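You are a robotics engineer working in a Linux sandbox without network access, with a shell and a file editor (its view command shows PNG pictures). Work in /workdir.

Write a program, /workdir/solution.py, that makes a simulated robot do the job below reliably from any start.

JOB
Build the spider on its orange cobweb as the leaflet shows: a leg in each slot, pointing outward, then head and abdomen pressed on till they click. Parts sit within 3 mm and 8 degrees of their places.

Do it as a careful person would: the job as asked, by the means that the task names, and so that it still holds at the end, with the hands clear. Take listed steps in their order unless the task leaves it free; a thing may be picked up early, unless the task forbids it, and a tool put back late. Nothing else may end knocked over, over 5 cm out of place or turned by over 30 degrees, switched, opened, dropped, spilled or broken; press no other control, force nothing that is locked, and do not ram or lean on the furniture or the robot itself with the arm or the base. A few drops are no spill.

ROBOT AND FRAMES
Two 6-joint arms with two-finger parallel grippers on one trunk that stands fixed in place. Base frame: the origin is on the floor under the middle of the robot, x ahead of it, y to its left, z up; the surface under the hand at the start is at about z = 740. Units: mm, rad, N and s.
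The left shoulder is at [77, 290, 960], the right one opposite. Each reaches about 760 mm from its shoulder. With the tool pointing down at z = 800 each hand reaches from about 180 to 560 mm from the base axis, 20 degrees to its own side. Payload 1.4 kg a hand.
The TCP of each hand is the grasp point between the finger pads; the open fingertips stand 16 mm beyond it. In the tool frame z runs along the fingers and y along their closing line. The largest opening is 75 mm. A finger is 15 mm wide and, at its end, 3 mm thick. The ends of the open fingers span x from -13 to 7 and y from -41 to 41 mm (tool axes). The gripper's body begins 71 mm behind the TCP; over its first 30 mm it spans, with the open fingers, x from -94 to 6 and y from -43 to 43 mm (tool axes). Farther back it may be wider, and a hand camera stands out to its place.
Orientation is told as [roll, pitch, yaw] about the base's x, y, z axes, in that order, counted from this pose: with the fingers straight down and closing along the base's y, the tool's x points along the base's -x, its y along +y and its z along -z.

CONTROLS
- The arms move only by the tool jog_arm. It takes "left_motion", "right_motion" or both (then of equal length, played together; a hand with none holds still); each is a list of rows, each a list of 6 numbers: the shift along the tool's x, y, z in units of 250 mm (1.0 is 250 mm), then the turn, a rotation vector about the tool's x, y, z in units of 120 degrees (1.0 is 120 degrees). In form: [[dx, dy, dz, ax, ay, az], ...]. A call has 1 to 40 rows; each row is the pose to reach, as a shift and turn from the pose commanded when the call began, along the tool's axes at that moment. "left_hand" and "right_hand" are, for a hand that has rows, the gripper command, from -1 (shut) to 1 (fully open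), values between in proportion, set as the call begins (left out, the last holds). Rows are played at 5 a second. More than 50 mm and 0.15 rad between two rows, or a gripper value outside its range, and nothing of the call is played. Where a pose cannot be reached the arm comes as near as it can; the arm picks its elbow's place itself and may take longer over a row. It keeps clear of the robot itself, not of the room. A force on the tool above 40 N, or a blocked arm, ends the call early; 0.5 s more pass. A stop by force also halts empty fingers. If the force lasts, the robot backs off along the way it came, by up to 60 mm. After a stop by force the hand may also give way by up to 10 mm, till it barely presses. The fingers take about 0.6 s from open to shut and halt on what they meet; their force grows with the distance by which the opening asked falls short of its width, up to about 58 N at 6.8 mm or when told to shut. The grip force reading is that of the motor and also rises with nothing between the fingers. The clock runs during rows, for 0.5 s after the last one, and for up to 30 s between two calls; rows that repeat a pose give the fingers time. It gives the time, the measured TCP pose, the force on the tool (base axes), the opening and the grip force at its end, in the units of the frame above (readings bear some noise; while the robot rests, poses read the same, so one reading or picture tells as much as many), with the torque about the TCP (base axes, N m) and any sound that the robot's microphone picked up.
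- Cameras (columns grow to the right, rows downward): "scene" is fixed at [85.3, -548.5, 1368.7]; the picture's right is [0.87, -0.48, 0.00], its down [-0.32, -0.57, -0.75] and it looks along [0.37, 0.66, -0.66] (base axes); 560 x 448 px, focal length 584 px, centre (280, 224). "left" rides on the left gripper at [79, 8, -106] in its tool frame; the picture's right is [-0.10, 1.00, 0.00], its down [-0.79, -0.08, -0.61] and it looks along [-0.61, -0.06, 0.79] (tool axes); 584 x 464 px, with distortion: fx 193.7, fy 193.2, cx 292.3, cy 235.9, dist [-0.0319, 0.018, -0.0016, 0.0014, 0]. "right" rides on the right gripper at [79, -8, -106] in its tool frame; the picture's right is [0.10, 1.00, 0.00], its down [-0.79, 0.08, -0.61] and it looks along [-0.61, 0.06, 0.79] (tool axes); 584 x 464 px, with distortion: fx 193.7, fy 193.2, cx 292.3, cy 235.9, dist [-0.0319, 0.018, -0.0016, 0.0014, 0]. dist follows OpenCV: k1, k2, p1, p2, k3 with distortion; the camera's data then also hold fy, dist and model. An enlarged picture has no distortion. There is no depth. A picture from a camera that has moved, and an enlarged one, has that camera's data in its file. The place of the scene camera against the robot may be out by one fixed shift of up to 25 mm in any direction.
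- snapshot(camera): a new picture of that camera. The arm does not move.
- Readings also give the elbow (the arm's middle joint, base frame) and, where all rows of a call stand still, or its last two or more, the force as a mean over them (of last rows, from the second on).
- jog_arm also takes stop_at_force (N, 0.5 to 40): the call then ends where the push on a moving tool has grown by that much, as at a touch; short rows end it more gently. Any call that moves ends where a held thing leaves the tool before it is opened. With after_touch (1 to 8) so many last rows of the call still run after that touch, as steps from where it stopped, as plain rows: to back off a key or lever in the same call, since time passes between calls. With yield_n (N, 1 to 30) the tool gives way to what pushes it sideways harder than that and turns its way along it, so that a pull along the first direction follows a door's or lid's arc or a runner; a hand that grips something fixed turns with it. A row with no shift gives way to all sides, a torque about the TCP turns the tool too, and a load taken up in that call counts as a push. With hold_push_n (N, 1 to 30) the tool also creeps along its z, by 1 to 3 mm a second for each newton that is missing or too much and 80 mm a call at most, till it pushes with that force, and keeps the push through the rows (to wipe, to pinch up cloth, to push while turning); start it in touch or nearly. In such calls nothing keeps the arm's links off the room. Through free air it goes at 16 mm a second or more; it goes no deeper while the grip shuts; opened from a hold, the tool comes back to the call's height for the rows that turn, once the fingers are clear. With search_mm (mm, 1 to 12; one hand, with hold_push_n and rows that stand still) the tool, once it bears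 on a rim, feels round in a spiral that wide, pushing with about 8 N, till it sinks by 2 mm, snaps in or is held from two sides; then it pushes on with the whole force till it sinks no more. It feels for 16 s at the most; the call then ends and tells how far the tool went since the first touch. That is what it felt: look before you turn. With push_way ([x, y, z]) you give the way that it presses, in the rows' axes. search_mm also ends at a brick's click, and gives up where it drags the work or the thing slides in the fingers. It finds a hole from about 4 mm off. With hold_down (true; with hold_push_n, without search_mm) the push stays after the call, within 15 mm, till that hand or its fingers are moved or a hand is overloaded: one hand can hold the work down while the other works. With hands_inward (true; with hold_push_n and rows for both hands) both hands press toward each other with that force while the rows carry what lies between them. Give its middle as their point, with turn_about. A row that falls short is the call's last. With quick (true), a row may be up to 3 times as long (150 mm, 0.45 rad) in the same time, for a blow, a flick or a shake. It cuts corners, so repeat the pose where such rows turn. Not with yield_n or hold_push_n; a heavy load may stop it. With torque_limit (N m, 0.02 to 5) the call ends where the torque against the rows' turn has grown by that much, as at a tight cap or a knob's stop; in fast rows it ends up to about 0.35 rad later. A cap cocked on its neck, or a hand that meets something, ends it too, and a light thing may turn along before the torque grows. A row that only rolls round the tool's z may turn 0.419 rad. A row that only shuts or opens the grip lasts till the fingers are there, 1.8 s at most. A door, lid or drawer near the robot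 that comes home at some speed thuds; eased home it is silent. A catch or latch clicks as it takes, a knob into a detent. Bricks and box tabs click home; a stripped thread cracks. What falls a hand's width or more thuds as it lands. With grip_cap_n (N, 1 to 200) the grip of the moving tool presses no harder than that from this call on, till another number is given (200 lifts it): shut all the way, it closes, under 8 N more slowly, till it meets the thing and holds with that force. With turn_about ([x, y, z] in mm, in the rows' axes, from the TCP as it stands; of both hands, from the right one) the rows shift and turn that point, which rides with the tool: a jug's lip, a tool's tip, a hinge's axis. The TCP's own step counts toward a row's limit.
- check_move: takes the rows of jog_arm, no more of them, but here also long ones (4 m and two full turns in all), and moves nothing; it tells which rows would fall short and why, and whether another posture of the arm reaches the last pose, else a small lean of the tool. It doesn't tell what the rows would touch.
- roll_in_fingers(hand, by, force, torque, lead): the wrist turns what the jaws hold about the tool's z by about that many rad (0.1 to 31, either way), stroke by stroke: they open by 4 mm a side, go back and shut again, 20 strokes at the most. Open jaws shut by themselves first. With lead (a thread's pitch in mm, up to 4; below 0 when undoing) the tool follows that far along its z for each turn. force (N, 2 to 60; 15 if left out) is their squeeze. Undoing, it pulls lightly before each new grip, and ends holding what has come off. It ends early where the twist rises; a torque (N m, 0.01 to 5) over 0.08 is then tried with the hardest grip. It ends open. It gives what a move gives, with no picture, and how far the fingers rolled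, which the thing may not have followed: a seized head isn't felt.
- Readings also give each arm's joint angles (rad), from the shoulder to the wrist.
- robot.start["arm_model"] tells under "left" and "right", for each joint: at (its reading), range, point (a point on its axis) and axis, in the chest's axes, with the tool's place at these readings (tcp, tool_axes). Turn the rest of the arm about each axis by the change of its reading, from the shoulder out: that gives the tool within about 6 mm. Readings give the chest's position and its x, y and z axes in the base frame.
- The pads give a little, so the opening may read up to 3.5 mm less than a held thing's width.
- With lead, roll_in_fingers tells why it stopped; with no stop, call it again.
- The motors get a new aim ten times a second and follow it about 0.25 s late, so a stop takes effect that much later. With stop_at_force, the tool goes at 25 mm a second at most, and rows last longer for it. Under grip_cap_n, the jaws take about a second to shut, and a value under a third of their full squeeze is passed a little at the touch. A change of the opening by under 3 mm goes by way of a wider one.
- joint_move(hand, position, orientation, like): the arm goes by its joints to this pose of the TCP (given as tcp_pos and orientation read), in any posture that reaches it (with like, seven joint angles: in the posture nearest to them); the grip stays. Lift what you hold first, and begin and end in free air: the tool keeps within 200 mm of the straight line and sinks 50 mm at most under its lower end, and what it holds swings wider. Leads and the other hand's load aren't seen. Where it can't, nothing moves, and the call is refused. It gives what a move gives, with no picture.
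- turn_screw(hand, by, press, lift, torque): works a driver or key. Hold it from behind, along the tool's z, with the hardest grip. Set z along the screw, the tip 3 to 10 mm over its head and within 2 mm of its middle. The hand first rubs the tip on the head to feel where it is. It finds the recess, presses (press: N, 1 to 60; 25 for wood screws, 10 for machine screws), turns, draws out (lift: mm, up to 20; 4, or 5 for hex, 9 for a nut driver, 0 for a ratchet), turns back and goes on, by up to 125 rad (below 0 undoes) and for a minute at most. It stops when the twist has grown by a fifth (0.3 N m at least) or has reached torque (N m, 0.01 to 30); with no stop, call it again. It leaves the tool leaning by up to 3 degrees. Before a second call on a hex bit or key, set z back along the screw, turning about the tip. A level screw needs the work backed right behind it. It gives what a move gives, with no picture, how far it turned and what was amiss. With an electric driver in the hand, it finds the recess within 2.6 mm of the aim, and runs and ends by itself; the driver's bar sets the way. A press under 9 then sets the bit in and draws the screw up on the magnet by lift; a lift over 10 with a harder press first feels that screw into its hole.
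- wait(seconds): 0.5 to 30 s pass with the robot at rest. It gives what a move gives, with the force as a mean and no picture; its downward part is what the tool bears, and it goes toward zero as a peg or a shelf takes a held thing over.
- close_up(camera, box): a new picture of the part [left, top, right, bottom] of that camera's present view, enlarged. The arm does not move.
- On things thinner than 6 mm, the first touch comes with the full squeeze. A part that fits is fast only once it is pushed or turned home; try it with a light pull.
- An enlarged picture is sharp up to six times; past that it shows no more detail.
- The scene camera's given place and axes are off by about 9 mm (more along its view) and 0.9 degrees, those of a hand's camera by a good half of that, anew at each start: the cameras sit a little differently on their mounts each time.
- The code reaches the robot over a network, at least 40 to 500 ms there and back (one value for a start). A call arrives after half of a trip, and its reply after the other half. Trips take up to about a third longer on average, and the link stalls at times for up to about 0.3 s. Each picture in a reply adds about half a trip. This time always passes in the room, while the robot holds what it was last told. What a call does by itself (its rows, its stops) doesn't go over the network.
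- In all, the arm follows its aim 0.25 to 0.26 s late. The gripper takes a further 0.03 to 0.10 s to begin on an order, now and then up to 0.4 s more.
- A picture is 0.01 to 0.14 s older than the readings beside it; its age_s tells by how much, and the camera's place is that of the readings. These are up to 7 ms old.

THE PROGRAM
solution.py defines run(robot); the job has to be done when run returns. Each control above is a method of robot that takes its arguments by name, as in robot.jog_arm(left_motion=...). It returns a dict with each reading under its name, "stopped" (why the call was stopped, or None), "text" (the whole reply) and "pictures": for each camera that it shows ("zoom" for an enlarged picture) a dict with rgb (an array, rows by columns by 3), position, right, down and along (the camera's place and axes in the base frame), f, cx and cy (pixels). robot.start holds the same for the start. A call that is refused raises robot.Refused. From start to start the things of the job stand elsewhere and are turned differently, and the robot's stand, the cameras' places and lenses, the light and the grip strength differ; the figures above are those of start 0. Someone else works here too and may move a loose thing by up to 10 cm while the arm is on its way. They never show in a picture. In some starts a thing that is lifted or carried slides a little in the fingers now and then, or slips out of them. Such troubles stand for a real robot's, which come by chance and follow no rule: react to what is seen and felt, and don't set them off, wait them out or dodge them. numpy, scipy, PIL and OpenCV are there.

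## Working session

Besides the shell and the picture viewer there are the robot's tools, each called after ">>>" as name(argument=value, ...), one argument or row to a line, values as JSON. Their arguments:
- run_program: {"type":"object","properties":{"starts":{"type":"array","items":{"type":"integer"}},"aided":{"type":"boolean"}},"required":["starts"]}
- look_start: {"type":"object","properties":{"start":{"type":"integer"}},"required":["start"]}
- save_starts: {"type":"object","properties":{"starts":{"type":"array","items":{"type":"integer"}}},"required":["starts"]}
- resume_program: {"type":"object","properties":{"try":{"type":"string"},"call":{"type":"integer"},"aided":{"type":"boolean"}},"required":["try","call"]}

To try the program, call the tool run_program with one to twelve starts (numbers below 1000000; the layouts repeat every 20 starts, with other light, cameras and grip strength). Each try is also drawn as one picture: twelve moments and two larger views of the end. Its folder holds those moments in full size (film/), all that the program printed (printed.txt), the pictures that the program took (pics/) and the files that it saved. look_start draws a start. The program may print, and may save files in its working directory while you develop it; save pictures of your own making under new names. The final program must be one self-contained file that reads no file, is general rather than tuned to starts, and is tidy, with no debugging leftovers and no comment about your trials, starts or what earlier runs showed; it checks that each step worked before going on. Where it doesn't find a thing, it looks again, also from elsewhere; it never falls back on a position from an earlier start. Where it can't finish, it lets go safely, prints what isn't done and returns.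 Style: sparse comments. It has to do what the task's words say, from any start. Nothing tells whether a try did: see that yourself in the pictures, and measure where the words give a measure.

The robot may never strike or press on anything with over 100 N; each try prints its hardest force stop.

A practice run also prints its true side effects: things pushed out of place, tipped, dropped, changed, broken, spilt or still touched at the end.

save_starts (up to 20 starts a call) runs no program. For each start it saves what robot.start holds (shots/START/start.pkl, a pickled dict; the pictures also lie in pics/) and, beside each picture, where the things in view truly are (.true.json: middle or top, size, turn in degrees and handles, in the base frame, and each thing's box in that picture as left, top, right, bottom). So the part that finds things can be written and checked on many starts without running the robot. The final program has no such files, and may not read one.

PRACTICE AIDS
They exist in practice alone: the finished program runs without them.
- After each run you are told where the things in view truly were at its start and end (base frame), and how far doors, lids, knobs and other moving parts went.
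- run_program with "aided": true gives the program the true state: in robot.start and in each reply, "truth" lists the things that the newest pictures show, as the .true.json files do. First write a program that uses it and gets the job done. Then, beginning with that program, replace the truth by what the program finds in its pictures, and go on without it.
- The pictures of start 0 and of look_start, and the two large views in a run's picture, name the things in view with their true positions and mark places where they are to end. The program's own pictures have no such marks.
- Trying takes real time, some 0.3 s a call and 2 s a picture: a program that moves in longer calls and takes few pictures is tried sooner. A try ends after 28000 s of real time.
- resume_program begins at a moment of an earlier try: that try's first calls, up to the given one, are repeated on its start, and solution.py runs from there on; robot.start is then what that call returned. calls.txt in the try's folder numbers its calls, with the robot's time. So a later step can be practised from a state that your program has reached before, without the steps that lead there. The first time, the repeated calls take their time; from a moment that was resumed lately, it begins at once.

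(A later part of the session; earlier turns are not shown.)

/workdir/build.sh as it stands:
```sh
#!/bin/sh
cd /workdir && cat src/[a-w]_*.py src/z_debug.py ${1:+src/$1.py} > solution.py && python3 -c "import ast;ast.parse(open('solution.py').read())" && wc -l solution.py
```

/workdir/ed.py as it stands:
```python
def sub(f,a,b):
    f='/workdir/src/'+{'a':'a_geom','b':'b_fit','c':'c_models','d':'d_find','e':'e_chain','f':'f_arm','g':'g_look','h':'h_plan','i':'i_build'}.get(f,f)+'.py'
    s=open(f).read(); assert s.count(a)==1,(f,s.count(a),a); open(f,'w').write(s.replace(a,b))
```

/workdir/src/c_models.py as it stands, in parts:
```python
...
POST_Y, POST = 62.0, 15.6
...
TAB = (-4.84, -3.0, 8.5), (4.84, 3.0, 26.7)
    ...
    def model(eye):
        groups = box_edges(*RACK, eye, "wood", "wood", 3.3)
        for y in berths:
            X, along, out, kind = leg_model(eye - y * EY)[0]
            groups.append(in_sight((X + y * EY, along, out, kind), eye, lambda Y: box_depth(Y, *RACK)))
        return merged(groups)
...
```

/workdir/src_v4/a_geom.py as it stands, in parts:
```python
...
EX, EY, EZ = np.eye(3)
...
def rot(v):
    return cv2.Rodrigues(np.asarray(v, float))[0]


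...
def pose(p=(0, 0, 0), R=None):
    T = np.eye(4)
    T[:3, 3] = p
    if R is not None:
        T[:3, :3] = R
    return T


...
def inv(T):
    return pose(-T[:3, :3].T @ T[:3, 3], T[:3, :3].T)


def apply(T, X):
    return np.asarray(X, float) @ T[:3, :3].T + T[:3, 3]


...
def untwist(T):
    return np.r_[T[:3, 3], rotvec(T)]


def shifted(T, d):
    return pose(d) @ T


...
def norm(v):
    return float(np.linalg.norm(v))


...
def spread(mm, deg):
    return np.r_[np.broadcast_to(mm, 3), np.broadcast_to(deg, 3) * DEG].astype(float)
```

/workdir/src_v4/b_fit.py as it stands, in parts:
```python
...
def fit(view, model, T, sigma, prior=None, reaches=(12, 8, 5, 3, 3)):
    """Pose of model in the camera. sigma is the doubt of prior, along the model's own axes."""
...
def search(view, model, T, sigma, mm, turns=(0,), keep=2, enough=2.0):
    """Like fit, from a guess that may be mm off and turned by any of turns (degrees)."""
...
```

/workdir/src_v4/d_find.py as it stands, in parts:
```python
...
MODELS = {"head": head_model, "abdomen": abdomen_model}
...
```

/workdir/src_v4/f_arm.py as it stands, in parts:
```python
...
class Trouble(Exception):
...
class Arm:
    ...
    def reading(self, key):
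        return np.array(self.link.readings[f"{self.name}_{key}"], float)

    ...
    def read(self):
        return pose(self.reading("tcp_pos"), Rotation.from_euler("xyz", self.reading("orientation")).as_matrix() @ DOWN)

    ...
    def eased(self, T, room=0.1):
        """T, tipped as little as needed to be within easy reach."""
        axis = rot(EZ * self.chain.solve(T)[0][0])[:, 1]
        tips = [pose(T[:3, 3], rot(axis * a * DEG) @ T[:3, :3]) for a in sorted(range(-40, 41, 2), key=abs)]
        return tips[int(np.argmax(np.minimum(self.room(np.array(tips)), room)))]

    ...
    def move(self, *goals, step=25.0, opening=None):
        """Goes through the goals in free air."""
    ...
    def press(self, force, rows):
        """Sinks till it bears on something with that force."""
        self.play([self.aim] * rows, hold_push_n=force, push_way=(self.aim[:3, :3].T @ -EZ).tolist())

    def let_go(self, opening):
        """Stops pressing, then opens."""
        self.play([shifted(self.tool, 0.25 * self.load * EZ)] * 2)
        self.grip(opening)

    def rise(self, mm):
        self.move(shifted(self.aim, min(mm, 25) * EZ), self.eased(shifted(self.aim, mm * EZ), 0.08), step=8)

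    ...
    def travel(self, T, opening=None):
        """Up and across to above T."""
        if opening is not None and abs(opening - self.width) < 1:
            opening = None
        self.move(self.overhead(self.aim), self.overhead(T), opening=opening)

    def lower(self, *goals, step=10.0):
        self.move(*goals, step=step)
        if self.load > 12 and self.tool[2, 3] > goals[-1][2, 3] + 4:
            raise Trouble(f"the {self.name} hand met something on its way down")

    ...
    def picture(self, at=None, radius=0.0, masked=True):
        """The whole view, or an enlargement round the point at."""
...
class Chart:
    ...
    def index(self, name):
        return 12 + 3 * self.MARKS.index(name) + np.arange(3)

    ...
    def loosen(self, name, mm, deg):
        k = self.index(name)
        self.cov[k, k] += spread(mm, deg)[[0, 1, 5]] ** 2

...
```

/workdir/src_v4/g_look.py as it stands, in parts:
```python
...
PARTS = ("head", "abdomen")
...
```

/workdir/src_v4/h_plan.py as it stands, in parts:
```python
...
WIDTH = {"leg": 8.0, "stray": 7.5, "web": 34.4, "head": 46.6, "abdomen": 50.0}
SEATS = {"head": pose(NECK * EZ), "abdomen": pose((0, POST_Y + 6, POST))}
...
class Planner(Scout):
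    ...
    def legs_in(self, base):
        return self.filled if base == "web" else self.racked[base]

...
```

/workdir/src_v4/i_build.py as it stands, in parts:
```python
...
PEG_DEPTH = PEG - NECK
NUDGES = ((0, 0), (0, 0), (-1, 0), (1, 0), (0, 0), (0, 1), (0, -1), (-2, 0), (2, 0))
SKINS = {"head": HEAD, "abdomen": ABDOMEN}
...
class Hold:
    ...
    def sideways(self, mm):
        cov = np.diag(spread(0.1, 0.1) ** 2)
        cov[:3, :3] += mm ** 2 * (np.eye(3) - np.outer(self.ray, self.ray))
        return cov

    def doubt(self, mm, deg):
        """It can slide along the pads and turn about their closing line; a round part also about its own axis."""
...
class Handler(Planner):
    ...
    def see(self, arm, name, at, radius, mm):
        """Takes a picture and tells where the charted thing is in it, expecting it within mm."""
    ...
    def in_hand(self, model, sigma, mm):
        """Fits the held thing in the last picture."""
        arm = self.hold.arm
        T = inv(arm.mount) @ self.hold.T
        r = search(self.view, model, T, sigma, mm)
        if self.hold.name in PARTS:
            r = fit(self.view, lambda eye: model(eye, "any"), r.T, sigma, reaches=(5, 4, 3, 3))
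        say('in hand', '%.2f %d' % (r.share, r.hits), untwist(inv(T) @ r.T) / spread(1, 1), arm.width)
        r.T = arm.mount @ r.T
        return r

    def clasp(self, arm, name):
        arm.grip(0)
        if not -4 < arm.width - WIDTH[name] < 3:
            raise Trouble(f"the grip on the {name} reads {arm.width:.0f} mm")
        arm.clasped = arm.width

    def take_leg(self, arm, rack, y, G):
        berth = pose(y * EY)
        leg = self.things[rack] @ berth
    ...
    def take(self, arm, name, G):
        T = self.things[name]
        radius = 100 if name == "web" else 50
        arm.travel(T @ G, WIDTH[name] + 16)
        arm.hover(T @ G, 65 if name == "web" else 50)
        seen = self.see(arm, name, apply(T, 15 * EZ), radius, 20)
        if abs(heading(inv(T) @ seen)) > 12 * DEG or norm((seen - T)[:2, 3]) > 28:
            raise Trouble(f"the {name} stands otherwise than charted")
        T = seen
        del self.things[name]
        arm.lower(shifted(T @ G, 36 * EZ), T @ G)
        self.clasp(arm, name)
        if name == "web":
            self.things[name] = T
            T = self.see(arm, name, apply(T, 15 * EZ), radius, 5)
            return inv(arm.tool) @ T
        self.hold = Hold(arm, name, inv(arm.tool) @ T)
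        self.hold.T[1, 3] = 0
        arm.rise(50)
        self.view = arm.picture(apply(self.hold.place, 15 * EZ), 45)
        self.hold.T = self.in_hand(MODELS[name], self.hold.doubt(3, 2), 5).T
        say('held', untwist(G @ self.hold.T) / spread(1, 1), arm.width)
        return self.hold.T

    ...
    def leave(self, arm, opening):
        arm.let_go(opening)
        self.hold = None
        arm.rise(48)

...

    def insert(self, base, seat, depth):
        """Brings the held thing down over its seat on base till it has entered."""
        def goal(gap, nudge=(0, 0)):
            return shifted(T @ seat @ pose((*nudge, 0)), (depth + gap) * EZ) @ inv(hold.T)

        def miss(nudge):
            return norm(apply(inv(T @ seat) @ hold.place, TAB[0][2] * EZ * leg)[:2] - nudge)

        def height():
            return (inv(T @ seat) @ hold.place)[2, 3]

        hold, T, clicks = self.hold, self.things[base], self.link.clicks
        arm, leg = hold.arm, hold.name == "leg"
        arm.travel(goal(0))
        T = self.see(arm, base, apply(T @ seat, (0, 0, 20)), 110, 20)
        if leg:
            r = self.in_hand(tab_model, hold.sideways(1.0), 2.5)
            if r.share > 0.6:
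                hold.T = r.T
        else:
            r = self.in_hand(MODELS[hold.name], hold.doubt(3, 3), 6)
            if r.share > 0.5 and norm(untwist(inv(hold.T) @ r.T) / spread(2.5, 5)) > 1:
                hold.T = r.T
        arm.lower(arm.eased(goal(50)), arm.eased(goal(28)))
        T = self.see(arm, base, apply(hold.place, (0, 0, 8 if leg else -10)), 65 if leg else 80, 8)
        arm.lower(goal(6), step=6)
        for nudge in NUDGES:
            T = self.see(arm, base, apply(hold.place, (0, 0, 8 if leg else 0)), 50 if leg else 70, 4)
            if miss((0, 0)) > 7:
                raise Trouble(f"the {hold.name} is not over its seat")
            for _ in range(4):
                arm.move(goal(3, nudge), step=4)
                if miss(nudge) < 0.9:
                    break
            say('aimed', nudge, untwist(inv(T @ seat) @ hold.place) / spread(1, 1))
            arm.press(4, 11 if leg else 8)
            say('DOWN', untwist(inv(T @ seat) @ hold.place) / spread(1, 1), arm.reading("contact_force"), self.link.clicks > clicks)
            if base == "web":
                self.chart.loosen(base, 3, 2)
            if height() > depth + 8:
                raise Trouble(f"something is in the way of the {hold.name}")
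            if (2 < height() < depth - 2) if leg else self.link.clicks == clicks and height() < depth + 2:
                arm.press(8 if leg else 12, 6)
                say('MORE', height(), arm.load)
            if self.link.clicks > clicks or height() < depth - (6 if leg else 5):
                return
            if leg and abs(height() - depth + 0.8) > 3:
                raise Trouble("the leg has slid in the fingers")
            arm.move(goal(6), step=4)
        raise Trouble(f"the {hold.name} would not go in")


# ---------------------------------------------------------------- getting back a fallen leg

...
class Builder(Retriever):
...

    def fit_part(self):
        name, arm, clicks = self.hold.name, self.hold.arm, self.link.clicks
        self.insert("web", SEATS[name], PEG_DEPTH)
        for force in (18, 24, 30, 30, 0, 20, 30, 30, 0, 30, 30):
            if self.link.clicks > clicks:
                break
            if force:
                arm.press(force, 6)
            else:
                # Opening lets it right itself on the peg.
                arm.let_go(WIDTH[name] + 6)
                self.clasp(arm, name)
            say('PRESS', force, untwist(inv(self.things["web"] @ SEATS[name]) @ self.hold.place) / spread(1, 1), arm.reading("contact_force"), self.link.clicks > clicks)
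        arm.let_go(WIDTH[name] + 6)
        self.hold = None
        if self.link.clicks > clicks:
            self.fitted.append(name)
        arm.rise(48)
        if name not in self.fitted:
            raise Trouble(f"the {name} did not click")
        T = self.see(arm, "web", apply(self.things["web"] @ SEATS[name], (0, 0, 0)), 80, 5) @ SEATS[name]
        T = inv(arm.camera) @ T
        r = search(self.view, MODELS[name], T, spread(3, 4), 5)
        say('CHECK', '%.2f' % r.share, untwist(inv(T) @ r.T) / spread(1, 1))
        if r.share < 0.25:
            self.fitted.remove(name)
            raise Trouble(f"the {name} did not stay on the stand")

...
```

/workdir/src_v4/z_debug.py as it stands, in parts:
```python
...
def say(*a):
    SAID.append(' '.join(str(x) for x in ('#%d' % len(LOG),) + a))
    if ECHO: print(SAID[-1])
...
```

```bash
cd /workdir && cat src/h_plan.py; cat ed.py ev.sh w14.py
```

```text
# ---------------------------------------------------------------- choosing grasps and places

def grasps(point, pad, yaws, leans):
    """Tool poses in a thing's axes that put the spot pad of the fingers on its point."""
    return np.array([pose(point, facing(yaw * DEG, lean * DEG)) @ pose(-np.array(pad, float))
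                     for yaw in yaws for lean in leans])


def crossing(a, b, t, side, leans):
    """Tool poses that take a lying leg across its limb from a to b, with the camera toward a."""
    u, z = unit(b - a), -side * EY
    tips = [pose(a + t * (b - a), np.c_[-u, np.cross(u, z), z] @ rot(-EY * lean * DEG)) @ pose((-1, 0, -12.5))
            for lean in leans]
    return [shifted(W, z * (3.3 - (apply(W, FINGER_ENDS) @ z).max())) for W in tips]


def unhindered(poses):
    """Those grasps of a leg whose open fingers come down clear of its other limbs."""
    return [W for W in poses if leg_depth(apply(W, FINGER_ENDS)).min() > 3]


ROUND = range(0, 360, 15)
FINGER_ENDS = np.vstack([hand_bulk(19) - mm * EZ for mm in (0, 3, 6)])
FINGER_ENDS = FINGER_ENDS[FINGER_ENDS[:, 2] > -30]
# A stray leg is taken by the hip if it stands, by the shin to be handed over if it lies, or else any way.
BY_HIP = [grasps(point, (1, 0, 16), (0,), range(-20, 26, 5)) for point in ((6, 0, 30), (13, 0, 39))]
BY_SHIN = [crossing(ANKLE, FOOT, 0.3, side, (-20, -10, 0, 10)) for side in (1, -1)]
ACROSS = [crossing(*ends, t, side, (-25, -12, 0, 12, 25, 38)) for a, b, *_ in LIMBS for ends in ((a, b), (b, a))
          for t in (0.3, 0.5, 0.7) for side in (1, -1)]
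ASTRIDE = [grasps(point, (1, 0, 11), (0, 180), range(0, 360, 20)) for a, b, *_ in LIMBS for point in (a, (a + b) / 2)]
ANY_WAY = [unhindered(np.vstack(ACROSS + ASTRIDE))]
STRAY_WAYS = np.repeat(["hip", "left", "right", "any"],
                       [sum(map(len, group)) for group in (BY_HIP, BY_SHIN[:1], BY_SHIN[1:], ANY_WAY)])
PASSABLE = np.array([STRAY_WAYS == hand for hand in HANDS])
GRASPS = {
    "leg": BY_HIP[0],
    "stray": np.vstack(BY_HIP + BY_SHIN + ANY_WAY),
    "web": grasps((0, 0, 28.3), (3, 0, 13.5), ROUND, (0, 8, 16, 24, 32)),
    "head": grasps((0, 0, 11.5), (1, 0, 9), ROUND, (-20, -10, 0, 10, 20, 30, 40)),
    "abdomen": grasps((0, 0, BELLY_Z), (2.5, 0, 9), (90, 270), range(-30, 46, 5)),
}
WIDTH = {"leg": 8.0, "stray": 7.5, "web": 34.4, "head": 46.6, "abdomen": 50.0}
SEATS = {"head": pose(NECK * EZ), "abdomen": pose((0, POST_Y + 6, POST))}
LEG_SEATS = np.array([flat(0, 0, a, PLATE) @ pose(SLOT_R * EX) for a in SLOTS])
PLATFORM, MAT_FRONT = np.array([185.0, 860.0]), 210.0
CORNERS = np.vstack([lattice((-94,), (-50, 0, 50), (-68,)), lattice((100,), (-20, 20), (-88, -125)),
                     *both_fingers(beads(FINGER_FAR, 14), 50)])
GOOD, FAIR = 0.8, 0.35


def lean_of(G):
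    return np.arccos(np.clip(-G[..., 2, 2], -1, 1))


def hand_at(W, opening):
    return hand_bulk(opening) @ W[:, :3, :3].swapaxes(1, 2) + W[:, None, :3, 3]


def roomy(gap):
    return ramp(gap, 2.5, 8)


def room_on_stand(name):
    others = [BULK["web"]] + [apply(S, LEG_BULK) for S in LEG_SEATS] + [apply(SEATS["head"], HEAD)] * (name != "head")
    return roomy(cKDTree(np.vstack(others)).query(hand_at(SEATS[name] @ GRASPS[name], WIDTH[name] + 6))[0].min(1))


SEAT_ROOM = {name: room_on_stand(name) for name in PARTS}


def platform_gap(X):
    return np.maximum(X[..., 0] - PLATFORM[0], X[..., 2] - PLATFORM[1])


class Space:
    """What a hand has to keep clear of: the kit, the table, the robot's platform and all beyond the work area."""

    def __init__(self, X, area):
        self.tree, self.area = cKDTree(X), area

    def gap(self, X):
        x, y, z = X[..., 0], X[..., 1], X[..., 2] - TABLE
        (_, right), (back, left) = self.area
        d = np.minimum.reduce([z + 6, platform_gap(X),
                               0.88 * (back + 20 - x) + 0.47 * z,
                               np.maximum(np.minimum(left - y, y - right) + 60, z - 62)])
        low = z < 95
        d[low] = np.minimum(d[low], self.tree.query(X[low], distance_upper_bound=20)[0])
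        return d.min(-1)


class Planner(Scout):
    def __init__(self, robot):
        super().__init__(robot)
        self.filled, self.fitted, self.area = [], [], None
        self.setbacks, self.rng = 0, np.random.default_rng(0)

    def cloud(self, name, T=None, finished=False):
        if name in RACKS:
            X = [RACK_BULK] + [LEG_BULK + y * EY for y in ([] if finished else self.racked[name])]
        else:
            X = [BULK[name]]
        if name == "web":
            X += [apply(LEG_SEATS[s], LEG_BULK) for s in (range(8) if finished else self.filled)]
            X += [apply(SEATS[n], BULK[n]) for n in self.fitted]
        return apply(self.things[name] if T is None else T, np.vstack(X))

    def extent(self):
        """The part of the table known to be there: under the kit, and the mat in front of the racks."""
        front = sum(self.things[n][:2, 3] for n in RACKS) / 2 - (MAT_FRONT, 0)
        X = np.vstack([self.cloud(n)[:, :2] for n in self.things] + [front if self.area is None else self.area])
        return np.array([X.min(0), X.max(0)])

    def space(self, *left_out, extra=(), above=0.0):
        X = np.vstack([self.cloud(n) for n in self.things if n not in left_out] + list(extra))
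        return Space(X[X[:, 2] >= TABLE + above], self.extent())

    def ease(self, W):
        """From 0 to 1 for each arm: how well it reaches the poses W and just above them."""
        room = [np.minimum(arm.room(W), arm.room(shifted(W, 30 * EZ)) + 0.04) for arm in self.arms]
        ease, near = np.clip(np.array(room) / 0.16, 0, 1) - lean_of(W) * 0.3, W[..., 0, 3] < 340
        corners = CORNERS @ W[near][:, :3, :3].swapaxes(1, 2) + W[near][:, None, :3, 3]
        ease[:, near] = np.minimum(ease[:, near], ramp(platform_gap(corners).min(1), 0, 14))
        return ease

    def merit(self, name, T, space, play, wanted=1.0):
        """For each arm and grasp: how well it holds the thing at T, with the fingers opened by play."""
        W = T @ GRASPS[name]
        merit = np.minimum(self.ease(W), wanted)
        some = merit.max(0) > 0.1
        merit[:, some] = np.minimum(merit[:, some], roomy(space.gap(hand_at(W[some], WIDTH[name] + play))))
        return merit

    def seat_merit(self, name, web):
        some = SEAT_ROOM[name] > 0.1
        merit = np.zeros((2, len(some)))
        merit[:, some] = np.minimum(self.ease(web @ SEATS[name] @ GRASPS[name][some]), SEAT_ROOM[name][some])
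        return merit

    def leg_plan(self, web):
        """For each empty slot: merit, slot, rack, berth, arm and grasp."""
        legs = [(rack, y) for rack in RACKS for y in self.racked[rack]]
        slots = [s for s in range(8) if s not in self.filled]
        if not legs or not slots:
            return []
        take = self.ease(np.array([self.things[rack] @ pose(y * EY) @ GRASPS["leg"] for rack, y in legs]))
        put = self.ease(web @ LEG_SEATS[slots][:, None] @ GRASPS["leg"])
        M = np.minimum(put[:, :, None], take[:, None]).transpose(1, 2, 0, 3)
        plan = []
        for i, j in zip(*linear_sum_assignment((1.2 - M.max((2, 3))) ** 4)):
            arm, G = self.best("leg", M[i, j])
            plan.append((M[i, j].max(), slots[i], *legs[j], arm, G))
        return plan

    def best(self, name, merit):
        """The best arm and grasp; after setbacks, one of the better ones."""
        whim = self.rng.uniform(0, 0.04 * min(self.setbacks, 5), merit.shape) * (merit > FAIR)
        a, g = np.unravel_index(np.argmax(merit + whim), merit.shape)
        return self.arms[a], GRASPS[name][g]

    def worth(self, web):
        """How well the rest of the spider can be built with the stand at web."""
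        return min([step[0] for step in self.leg_plan(web)]
                   + [self.seat_merit(n, web).max() for n in PARTS if n not in self.fitted])

    def lane(self, goal):
        A = self.things["web"]
        return np.linspace(A[:3, 3], goal[:3, 3], 12)

    def in_lane(self, name, goal):
        return name in self.things and cKDTree(self.lane(goal)[:, :2]).query(self.cloud(name)[:, :2])[0].min() < 110

    def stand_place(self):
        """The nearest good place for the stand."""
        web = self.things["web"]
        best, score = web, self.worth(web)
        if score > 0.5:
            return web
        racks = cKDTree(np.vstack([self.cloud(n, finished=True)[:, :2] for n in RACKS]))
        take = self.merit("web", web, self.space("web", *PARTS, extra=[self.legs_on(web)]), 16)
        for dx, dy, turn in sorted(lattice(range(-210, 151, 10), range(-80, 81, 10), range(-105, 106, 15)), key=norm):
            T = flat(web[0, 3] + dx, web[1, 3] + dy, heading(web) + turn * DEG)
            cost = 0.1 + norm([dx, dy, turn]) / 500
            if GOOD - cost < score:
                break
            gaps = racks.query(self.lane(T)[:, :2])[0]
            if gaps[-1] < 112 or gaps.min() < min(108, gaps[0] - 1) or T[0, 3] < self.area[0, 0] + 85:
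                continue
            cost += 0.08 * sum(self.in_lane(n, T) for n in PARTS)
            if min(self.seat_merit("abdomen", T).max(), GOOD) - cost > score:
                value = min(self.worth(T), np.minimum(take, self.ease(T @ GRASPS["web"])).max(), GOOD) - cost
                if value > score:
                    best, score = T, value
        return best

    def legs_on(self, web):
        return np.vstack([apply(web @ LEG_SEATS[s], LEG_BULK) for s in self.filled] + [np.zeros((1, 3))])

    def parking(self, name, here, take, wanted, web):
        """A free place for a thing that rests as at here, to be reached by the grasps take and left by those wanted."""
        now, later = self.space(name), self.space(name, "web", extra=[self.cloud("web", web, name in PARTS)])
        middle = apply(here, BULK[name]).mean(0) * [1, 1, 0] + TABLE * EZ
        (x0, y0), (x1, y1) = self.area + [[25], [-25]]
        spots = lattice(np.arange(x0, x1, 15), np.arange(y0, y1, 15), (TABLE,))
        free = np.minimum(now.tree.query(spots + 10 * EZ)[0], cKDTree(self.lane(web)).query(spots)[0] - 100)
        inset = np.minimum(spots[:, :2] - (x0, y0), (x1, y1) - spots[:, :2]).min(1)
        costs = np.linalg.norm(spots - middle, axis=1) / 2500 + 0.3 * ramp(free, 75, 45) + 0.15 * ramp(inset, 40, 0)
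        best, score = None, 0.0
        for k in [k for k in np.argsort(costs) if free[k] > 45][:250]:
            for turn in np.arange(0, 360, 20) * DEG:
                T, cost = pose(spots[k], rot(EZ * turn)) @ shifted(here, -middle), costs[k] + abs(wrap(turn)) / 60
                if GOOD - cost < score:
                    continue
                ease = self.ease(T @ GRASPS[name])
                if min(np.minimum(take, ease).max(), np.minimum(wanted, ease).max()) - cost > score:
                    value = min(self.merit(name, T, now, 12, take).max(), self.merit(name, T, later, 16, wanted).max(), GOOD)
                    if value - cost > score:
                        best, score = T, value - cost
        if best is None:
            raise Trouble(f"found no free place for the {name}")
        return best

    def aside(self, name, web):
        """A free place for head or abdomen, from which it can go straight onto the stand at web."""
        here = self.things[name]
        return self.parking(name, here, self.merit(name, here, self.space(name), 16), self.seat_merit(name, web), web)

    def homes(self):
        """Every empty slot and berth: what it belongs to, its key there and its seat."""
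        return ([("web", s, LEG_SEATS[s]) for s in range(8) if s not in self.filled]
                + [(rack, y, pose(y * EY)) for rack in RACKS for y in BERTHS if y not in self.racked[rack]])

    def legs_in(self, base):
        return self.filled if base == "web" else self.racked[base]

    def way_out(self, W, space):
        """A shift along the table after which the stray leg, held at W, lifts without catching."""
        X = np.vstack([apply(self.things["stray"], LEG_SPINE), apply(W, hand_bulk(8))])

        def room(d):
            track = beads(np.array([0 * d, d, d + 70 * EZ]), 4)[3:]
            return min(space.tree.query(X + track[:, None])[0].min(), 3.5) - norm(d) / 100

        return max(np.vstack([0 * EZ] + [circle(r, 2, 12) for r in (20, 40, 60)]), key=room)
def sub(f,a,b):
    f='/workdir/src/'+{'a':'a_geom','b':'b_fit','c':'c_models','d':'d_find','e':'e_chain','f':'f_arm','g':'g_look','h':'h_plan','i':'i_build'}.get(f,f)+'.py'
    s=open(f).read(); assert s.count(a)==1,(f,s.count(a),a); open(f,'w').write(s.replace(a,b))
#!/bin/sh
# ev.sh RUN a b : events
grep -vE "^#[0-9]+ (rack|web 0.[6-9]|web 1|leg shows|aimed|inspect|LEG|held)" $1/said.txt | awk -F'[# ]' -v a=${2:-0} -v b=${3:-9999} '$2>=a && $2<=b' | sed -E 's/([0-9]\.[0-9]{2})[0-9]+/\1/g; s/ +/ /g' | cut -c1-110
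from dev import *
exec(lib())
import pickle,glob
def mk(d):
    v=View.__new__(View); v.__dict__.update(d); v.rgb=v.rgb.astype(np.float32); return v
def new(v,model,T,sigma,mm):
    anyk=lambda eye: model(eye,"any")
    return [fit(v,anyk,S,sigma,reaches=(5,4,3,3)) for S in (search(v,model,T,sigma,mm).T,)]+[search(v,anyk,T,sigma,mm), fit(v,anyk,T,sigma,reaches=(8,5,4,3,3))]
for f in sorted(glob.glob('harv/*.pkl')):
    for s in pickle.load(open(f,'rb')):
        if s['name']!='head': continue
        v=mk(s['view']); T=s['T0']; ray=unit(15*EZ-inv(T)[:3,3])
        rs=new(v,MODELS[s['name']],T,s['sigma'],s['mm'])
        print(s['run'][5:],s['k'],s['mm'],*['| %.2f %5.1f %4.1f'%(r.share,(inv(T)@r.T)[:3,3]@ray,norm(rotvec(inv(T)@r.T))/DEG) for r in rs])
```

```bash
cd /workdir && sed -i "s/if s\['name'\]!='head': continue/if s['name']!='abdomen': continue/" w14.py && timeout 500 python3 w14.py; cat w11.py w12.py
```

```text
021_start0 322 5 | 0.88   1.2  1.6 | 0.87   1.2  1.5 | 0.88   1.2  1.5
021_start0 337 5 | 0.82  -1.8  1.1 | 0.82  -1.8  1.1 | 0.73  -3.0  1.1
021_start0 339 2.5 | 0.80   0.2  1.9 | 0.82  -0.6  0.7 | 0.84  -0.7  0.5
021_start3 271 5 | 0.69  -2.2  0.6 | 0.71  -2.2  0.7 | 0.71  -2.2  0.7
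021_start3 273 2.5 | 0.74   1.7  1.1 | 0.74   1.3  0.9 | 0.74   1.3  0.9
027_start40 226 5 | 0.94   1.8  0.8 | 0.94   1.8  0.8 | 0.94   1.8  0.8
027_start40 241 5 | 0.87   0.1  1.2 | 0.84  -0.9  0.6 | 0.83  -0.9  0.6
027_start40 243 6 | 0.93   1.4  0.9 | 0.93   1.3  0.8 | 0.93   1.3  0.8
027_start41 244 5 | 0.81   0.1  1.1 | 0.81   0.1  0.8 | 0.81   0.1  0.8
027_start41 246 6 | 0.85   1.7  0.6 | 0.81   1.5  0.7 | 0.82   1.5  0.7
027_start42 235 5 | 0.60  -1.1  1.2 | 0.61  -1.4  0.6 | 0.59  -1.0  0.9
027_start42 249 5 | 0.79   0.7  0.3 | 0.79   0.7  0.3 | 0.78   0.7  0.3
027_start42 251 6 | 0.92   1.9  0.5 | 0.91   1.9  0.3 | 0.91   1.9  0.3
027_start43 322 5 | 0.68  -0.8  1.7 | 0.66  -0.8  1.8 | 0.69  -0.8  1.7
027_start43 324 6 | 0.68   2.3  2.9 | 0.68   2.2  2.9 | 0.66   2.2  2.7
027_start44 45 5 | 0.86   1.2  0.5 | 0.83   0.9  0.8 | 0.82   0.9  0.8
027_start44 269 5 | 0.77   0.8  0.6 | 0.77   0.8  0.6 | 0.77   0.8  0.6
027_start44 271 6 | 0.83   1.0  1.7 | 0.82   1.0  1.3 | 0.83   1.0  1.2
027_start45 238 5 | 0.76  -0.2  1.2 | 0.76  -0.2  1.1 | 0.76  -0.2  1.1
027_start45 240 6 | 0.80   1.1  0.9 | 0.81   1.0  0.9 | 0.81   1.0  0.9
027_start46 264 5 | 0.75   1.5  1.0 | 0.73   1.5  0.9 | 0.73   1.5  0.9
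027_start46 266 6 | 0.78   2.5  1.0 | 0.78   2.4  0.9 | 0.78   2.4  0.9
027_start48 30 5 | 0.81   0.9  0.5 | 0.81   0.9  0.4 | 0.80   0.9  0.4
027_start48 251 5 | 0.68  -0.5  0.8 | 0.66  -0.5  0.6 | 0.66  -0.5  0.6
027_start48 253 6 | 0.74   1.7  0.7 | 0.73   1.7  0.6 | 0.73   1.7  0.6
027_start49 31 5 | 0.75  -0.5  0.8 | 0.73  -0.6  0.5 | 0.74  -0.5  0.5
027_start49 256 5 | 0.83   0.2  0.7 | 0.84   0.2  0.7 | 0.84   0.2  0.7
027_start49 258 6 | 0.74   1.7  0.7 | 0.74   1.6  0.7 | 0.74   1.6  0.7
import glob,re
from collections import Counter
C=Counter()
for run in sorted(glob.glob('runs/01[5-9]_*')+glob.glob('runs/02*')):
    try: said=open(run+'/said.txt').read().split('\n')
    except: continue
    cur=None;out=[]
    for l in said:
        w=l.split()
        if len(w)<2: continue
        if w[1]=='PART': cur=[w[2],[],[]];out.append(cur)
        elif w[1] in('LEG','CARRY'): cur=None
        if cur is None: continue
        nums=lambda s:[float(x) for x in re.findall(r'-?\d+\.\d*(?:e-?\d+)?',s)]
        if w[1]=='DOWN': cur[1].append('D%.0f%s'%(nums(l)[2],'!'*l.endswith('True')))
        if w[1]=='MORE': cur[1].append('M%.0f'%nums(l)[0])
        if w[1]=='PRESS': cur[1].append('%s:%.0f%s'%(w[2],nums(l)[2],'!'*l.endswith('True')))
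        if w[1]=='in': cur[2].append('%.1f'%max(map(abs,nums(l)[1:4])))
    for n,seq,ih in out:
        if not seq: continue
        key=(n,len([s for s in seq if s[0]=='D']),len([s for s in seq if ':' in s]));C[key]+=1
        if key[1]>1 or key[2]>1 or (len(ih)>1 and float(ih[1])>2.3): print(run[5:],n,*seq,'inhand',ih)
print(sorted(C.items()))
import glob,re,pickle
from dev import *
exec(lib())
nums=lambda s:[float(x) for x in re.findall(r'-?\d+\.\d*(?:e-?\d+)?',s)]
for run in sorted(glob.glob('runs/01[5-9]_*')+glob.glob('runs/02*')):
    try: said=open(run+'/said.txt').read().split('\n'); st,log=pickle.load(open(run+'/log.pkl','rb'))
    except: continue
    on=False;line=''
    for l in said:
        w=l.split()
        if len(w)<2: continue
        if w[1]=='PART': on=w[2]=='abdomen'; line=' '.join(w[3:]) if on else line
        elif w[1] in('LEG','CARRY'): on=False
        if not on: continue
        if w[1]=='aimed': aim=nums(l)
        if w[1]=='held': line+=' held(%.1f %.1f)'%(nums(l)[1],nums(l)[2])
        if w[1]=='DOWN' and len(line)<130:
            d=nums(l); line+=' %s(%.1f %.1f)'%('IN' if d[2]<4 else 'x%.0f'%d[2],d[0],d[1])
            c,a,o=log[int(w[0][1:])-1]; h='left' if 'left_motion' in a else 'right'; yaw=o[h+'_orientation'][2]/DEG
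    if line: print(run[5:],'yaw %4.0f'%yaw,line)
```

```bash
cd /workdir && cat > w15.py <<'EOF'
import glob,re
nums=lambda s:[float(x) for x in re.findall(r'-?\d+\.\d*(?:e-?\d+)?',s)]
for run in sorted(glob.glob('runs/02[4-9]*')+glob.glob('runs/0[3-9]*')):
    try: said=open(run+'/said.txt').read().split('\n')
    except: continue
    cur=None;out=[]
    for l in said:
        w=l.split()
        if len(w)<2: continue
        if w[1]=='PART': cur=[w[2][0]];out.append(cur)
        elif w[1] in('LEG','CARRY'): cur=None
        if cur is None: continue
        if w[1]=='DOWN': cur.append('D%.1f%s'%(nums(l)[2],'!'*l.endswith('True')))
        if w[1]=='MORE': cur.append('M%.1f'%nums(l)[0])
        if w[1]=='PRESS': cur.append('%s:%.1f%s'%(w[2],nums(l)[2],'!'*l.endswith('True')))
    print(run[5:8],run[14:],' | '.join(' '.join(c) for c in out))
EOF
python3 w15.py
```

```text
024 10 
024 11 
025 10 
025 11 
025 12 
026 14 h D5.5 M1.9 18:-2.6! | a D-0.3!
026 15 h D6.3 M3.3 18:-1.3! | a D9.6 M7.6 D-0.2!
026 20 h D6.4 M2.5 18:-2.0! | a D9.2 M8.0 D8.0 M6.7 D7.8 M6.4 D7.9 M6.4 D8.3 M6.6 D7.9 M6.7 D-0.1 M-1.6
026 23 h D5.8 M2.3 18:-2.8! | a D0.2!
026 26 
026 36 h | h D5.3 M2.2 18:-2.9! | a | a D9.4 M8.0 D8.4 M7.4 D8.3 M7.1 D8.7 M7.3 D-0.1!
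027 40 h D5.9 M1.3 18:-1.9! | a D9.2 M7.6 D0.9 M-1.5
027 41 h D5.8 M2.4 18:-2.7! | a D8.2 M6.4 D8.7 M7.3 D8.3 M6.5 D8.4 M7.1 D-0.7!
027 42 h D5.5 M2.3 18:-2.7! | a D9.2 M0.1
027 43 h D5.0 M-0.2 18:-5.4! | a D-0.7!
027 44 h D5.5 M2.0 18:-2.7! | a D9.1 M7.6 D8.6 M6.7 D8.4 M7.0 D-0.6!
027 45 h D5.7 M3.0 18:-1.5! | a D9.3 M7.5 D0.2!
027 46 h D5.8 M2.5 18:-2.5! | a D9.3 M8.2 D8.5 M7.2 D0.1!
027 47 h D3.9 M2.3 18:1.1 24:0.2 30:-4.1 30:-6.0 0:-1.9 20:-5.1 30:-8.8 30:-11.3 0:-8.7 30:-15.0 30:-17.4
027 48 h D5.4 M1.0 18:-2.5! | a D9.3 M7.5 D9.2 M7.8 D0.4 M-1.5
027 49 h D6.3 M2.9 18:-1.7! | a D8.4 M7.0 D8.1 M6.9 D-0.6!
```

```bash
cd /workdir && cat > /tmp/e.py <<'EOF'
import sys; sys.path.insert(0,'/workdir')
from ed import sub
sub('i','''        r = search(self.view, model, T, sigma, mm)
        if self.hold.name in PARTS:
            r = fit(self.view, lambda eye: model(eye, "any"), r.T, sigma, reaches=(5, 4, 3, 3))
        say('in hand', '%.2f %d' % (r.share, r.hits), untwist(inv(T) @ r.T) / spread(1, 1), arm.width)
        r.T = arm.mount @ r.T
        return r
''','''        r = search(self.view, model, T, sigma, mm)
        say('in hand', '%.2f %d' % (r.share, r.hits), untwist(inv(T) @ r.T) / spread(1, 1), arm.width)
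        r.T = arm.mount @ r.T
        return r

    def check_part(self, least):
        """Looks how the held head or abdomen sits, and takes up a change that is greater than least."""
        hold = self.hold
        self.view = hold.arm.picture(apply(hold.place, 15 * EZ), 45)
        r = self.in_hand(lambda eye: MODELS[hold.name](eye, "any"), hold.doubt(3, 2.5), 6)
        if r.share < 0.45:
            r = self.in_hand(lambda eye: MODELS[hold.name](eye, "any"), hold.doubt(8, 10), 14)
        if r.share > 0.45 and norm(untwist(inv(hold.T) @ r.T) / spread(1, 2)) > least:
            hold.T = r.T
''')
sub('i','''        self.view = arm.picture(apply(self.hold.place, 15 * EZ), 45)
        self.hold.T = self.in_hand(MODELS[name], self.hold.doubt(3, 2), 5).T
''','''        self.check_part(0)
''')
s=open('/workdir/src/i_build.py').read()
a=s.index('    def insert(self, base, seat, depth):'); b=s.index('# ---------------------------------------------------------------- getting back')
s=s[:a]+'''    def insert(self, base, seat, depth):
        """Brings the held thing down over its seat on base till it has entered."""
        def goal(gap, nudge=(0, 0)):
            return shifted(T @ seat @ pose((*nudge, 0)), (depth + gap) * EZ) @ inv(hold.T)

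        def miss(nudge):
            return norm(apply(inv(T @ seat) @ hold.place, TAB[0][2] * EZ * leg)[:2] - nudge)

        def height():
            return (inv(T @ seat) @ hold.place)[2, 3]

        hold, T, clicks = self.hold, self.things[base], self.link.clicks
        arm, leg = hold.arm, hold.name == "leg"
        arm.travel(goal(0))
        if not leg:
            self.check_part(2.5)
        T = self.see(arm, base, apply(T @ seat, (0, 0, 20)), 110, 20)
        if leg:
            r = self.in_hand(tab_model, hold.sideways(1.0), 2.5)
            if r.share > 0.6:
                hold.T = r.T
        arm.lower(arm.eased(goal(50)), arm.eased(goal(28)))
        T = self.see(arm, base, apply(hold.place, (0, 0, 8 if leg else -10)), 65 if leg else 80, 8)
        arm.lower(goal(6), step=6)
        ray = hold.ray
        for k, nudge in enumerate(NUDGES @ rot(EZ * np.arctan2(ray[1], ray[0]))[:2, :2].T):
            T = self.see(arm, base, apply(hold.place, (0, 0, 8 if leg else 0)), 50 if leg else 70, 4)
            if miss((0, 0)) > 8:
                raise Trouble(f"the {hold.name} is not over its seat")
            for _ in range(4):
                arm.move(goal(3, nudge), step=4)
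                if miss(nudge) < 0.9:
                    break
            say('aimed', nudge, untwist(inv(T @ seat) @ hold.place) / spread(1, 1))
            arm.press(4, 11 if leg else 8)
            touch = height()
            say('DOWN', untwist(inv(T @ seat) @ hold.place) / spread(1, 1), arm.reading("contact_force"), self.link.clicks > clicks)
            if base == "web":
                self.chart.loosen(base, 3, 2)
            if touch > depth + 8:
                raise Trouble(f"something is in the way of the {hold.name}")
            if (2 < touch < depth - 2) if leg else self.link.clicks == clicks and touch < depth + 2:
                arm.press(8 if leg else 12, 6)
                say('MORE', height(), arm.load)
            if self.link.clicks > clicks or height() < depth - 6 or (not leg and touch - height() > 2.35):
                return
            # The height at which it is stopped tells how far off it sits along the line of sight.
            slip = touch - (depth - 0.8)
            if leg and abs(slip) > 5:
                raise Trouble("the leg has slid in the fingers")
            if k == 0:
                hold.T = hold.T @ pose(-ray * np.clip(slip, -4, 4) * ray[2] / (ray[2] ** 2 + 0.16))
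            arm.move(goal(6), step=4)
        raise Trouble(f"the {hold.name} would not go in")


'''+s[b:]
a=s.index('    def fit_part(self):'); b=s.index('        T = self.see(arm, "web", apply(self.things["web"] @ SEATS[name], (0, 0, 0)), 80, 5)')
s=s[:a]+'''    def fit_part(self):
        name, arm, clicks = self.hold.name, self.hold.arm, self.link.clicks
        try:
            self.insert("web", SEATS[name], PEG_DEPTH)
            for force in (18, 24, 30):
                if self.link.clicks == clicks:
                    arm.press(force, 6)
                    say('PRESS', force, untwist(inv(self.things["web"] @ SEATS[name]) @ self.hold.place) / spread(1, 1), arm.reading("contact_force"), self.link.clicks > clicks)
        except Trouble:
            if self.link.clicks == clicks:
                raise
        if self.link.clicks == clicks:
            raise Trouble(f"the {name} did not click")
        self.fitted.append(name)
        self.leave(arm, WIDTH[name] + 6)
'''+s[b:]
s=s.replace('NUDGES = ((0, 0), (0, 0), (-1, 0), (1, 0), (0, 0), (0, 1), (0, -1), (-2, 0), (2, 0))','NUDGES = np.array([(0, 0), (0, 0), (-1, 0), (1, 0), (0, 0), (0, 1), (0, -1), (-2, 0), (2, 0)])')
open('/workdir/src/i_build.py','w').write(s)
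sub('h','"abdomen": pose((0, POST_Y + 6, POST))}','"abdomen": pose((0, POST_Y + 6, POST - 0.8))}')
EOF
python3 /tmp/e.py && grep -n "def leave" -A5 src/i_build.py && ./build.sh x4
```

```text
171:    def leave(self, arm, opening):
172-        arm.let_go(opening)
173-        self.hold = None
174-        arm.rise(48)
175-
176-    def carry(self, name, goal):
2103 solution.py
```

```bash
cd /workdir && cat > /tmp/e.py <<'EOF'
import sys; sys.path.insert(0,'/workdir')
from ed import sub
sub('i','''        arm.let_go(opening)
        self.hold = None
        arm.rise(48)
''','''        self.hold = None
        arm.let_go(opening)
        arm.rise(48)
''')
sub('i','''        arm.let_go(14)
        self.hold = None
        self.legs_in(base).append(key)
        arm.rise(48)
''','''        self.legs_in(base).append(key)
        self.leave(arm, 14)
''')
EOF
python3 /tmp/e.py && ./build.sh x4
```

```text
2101 solution.py
```

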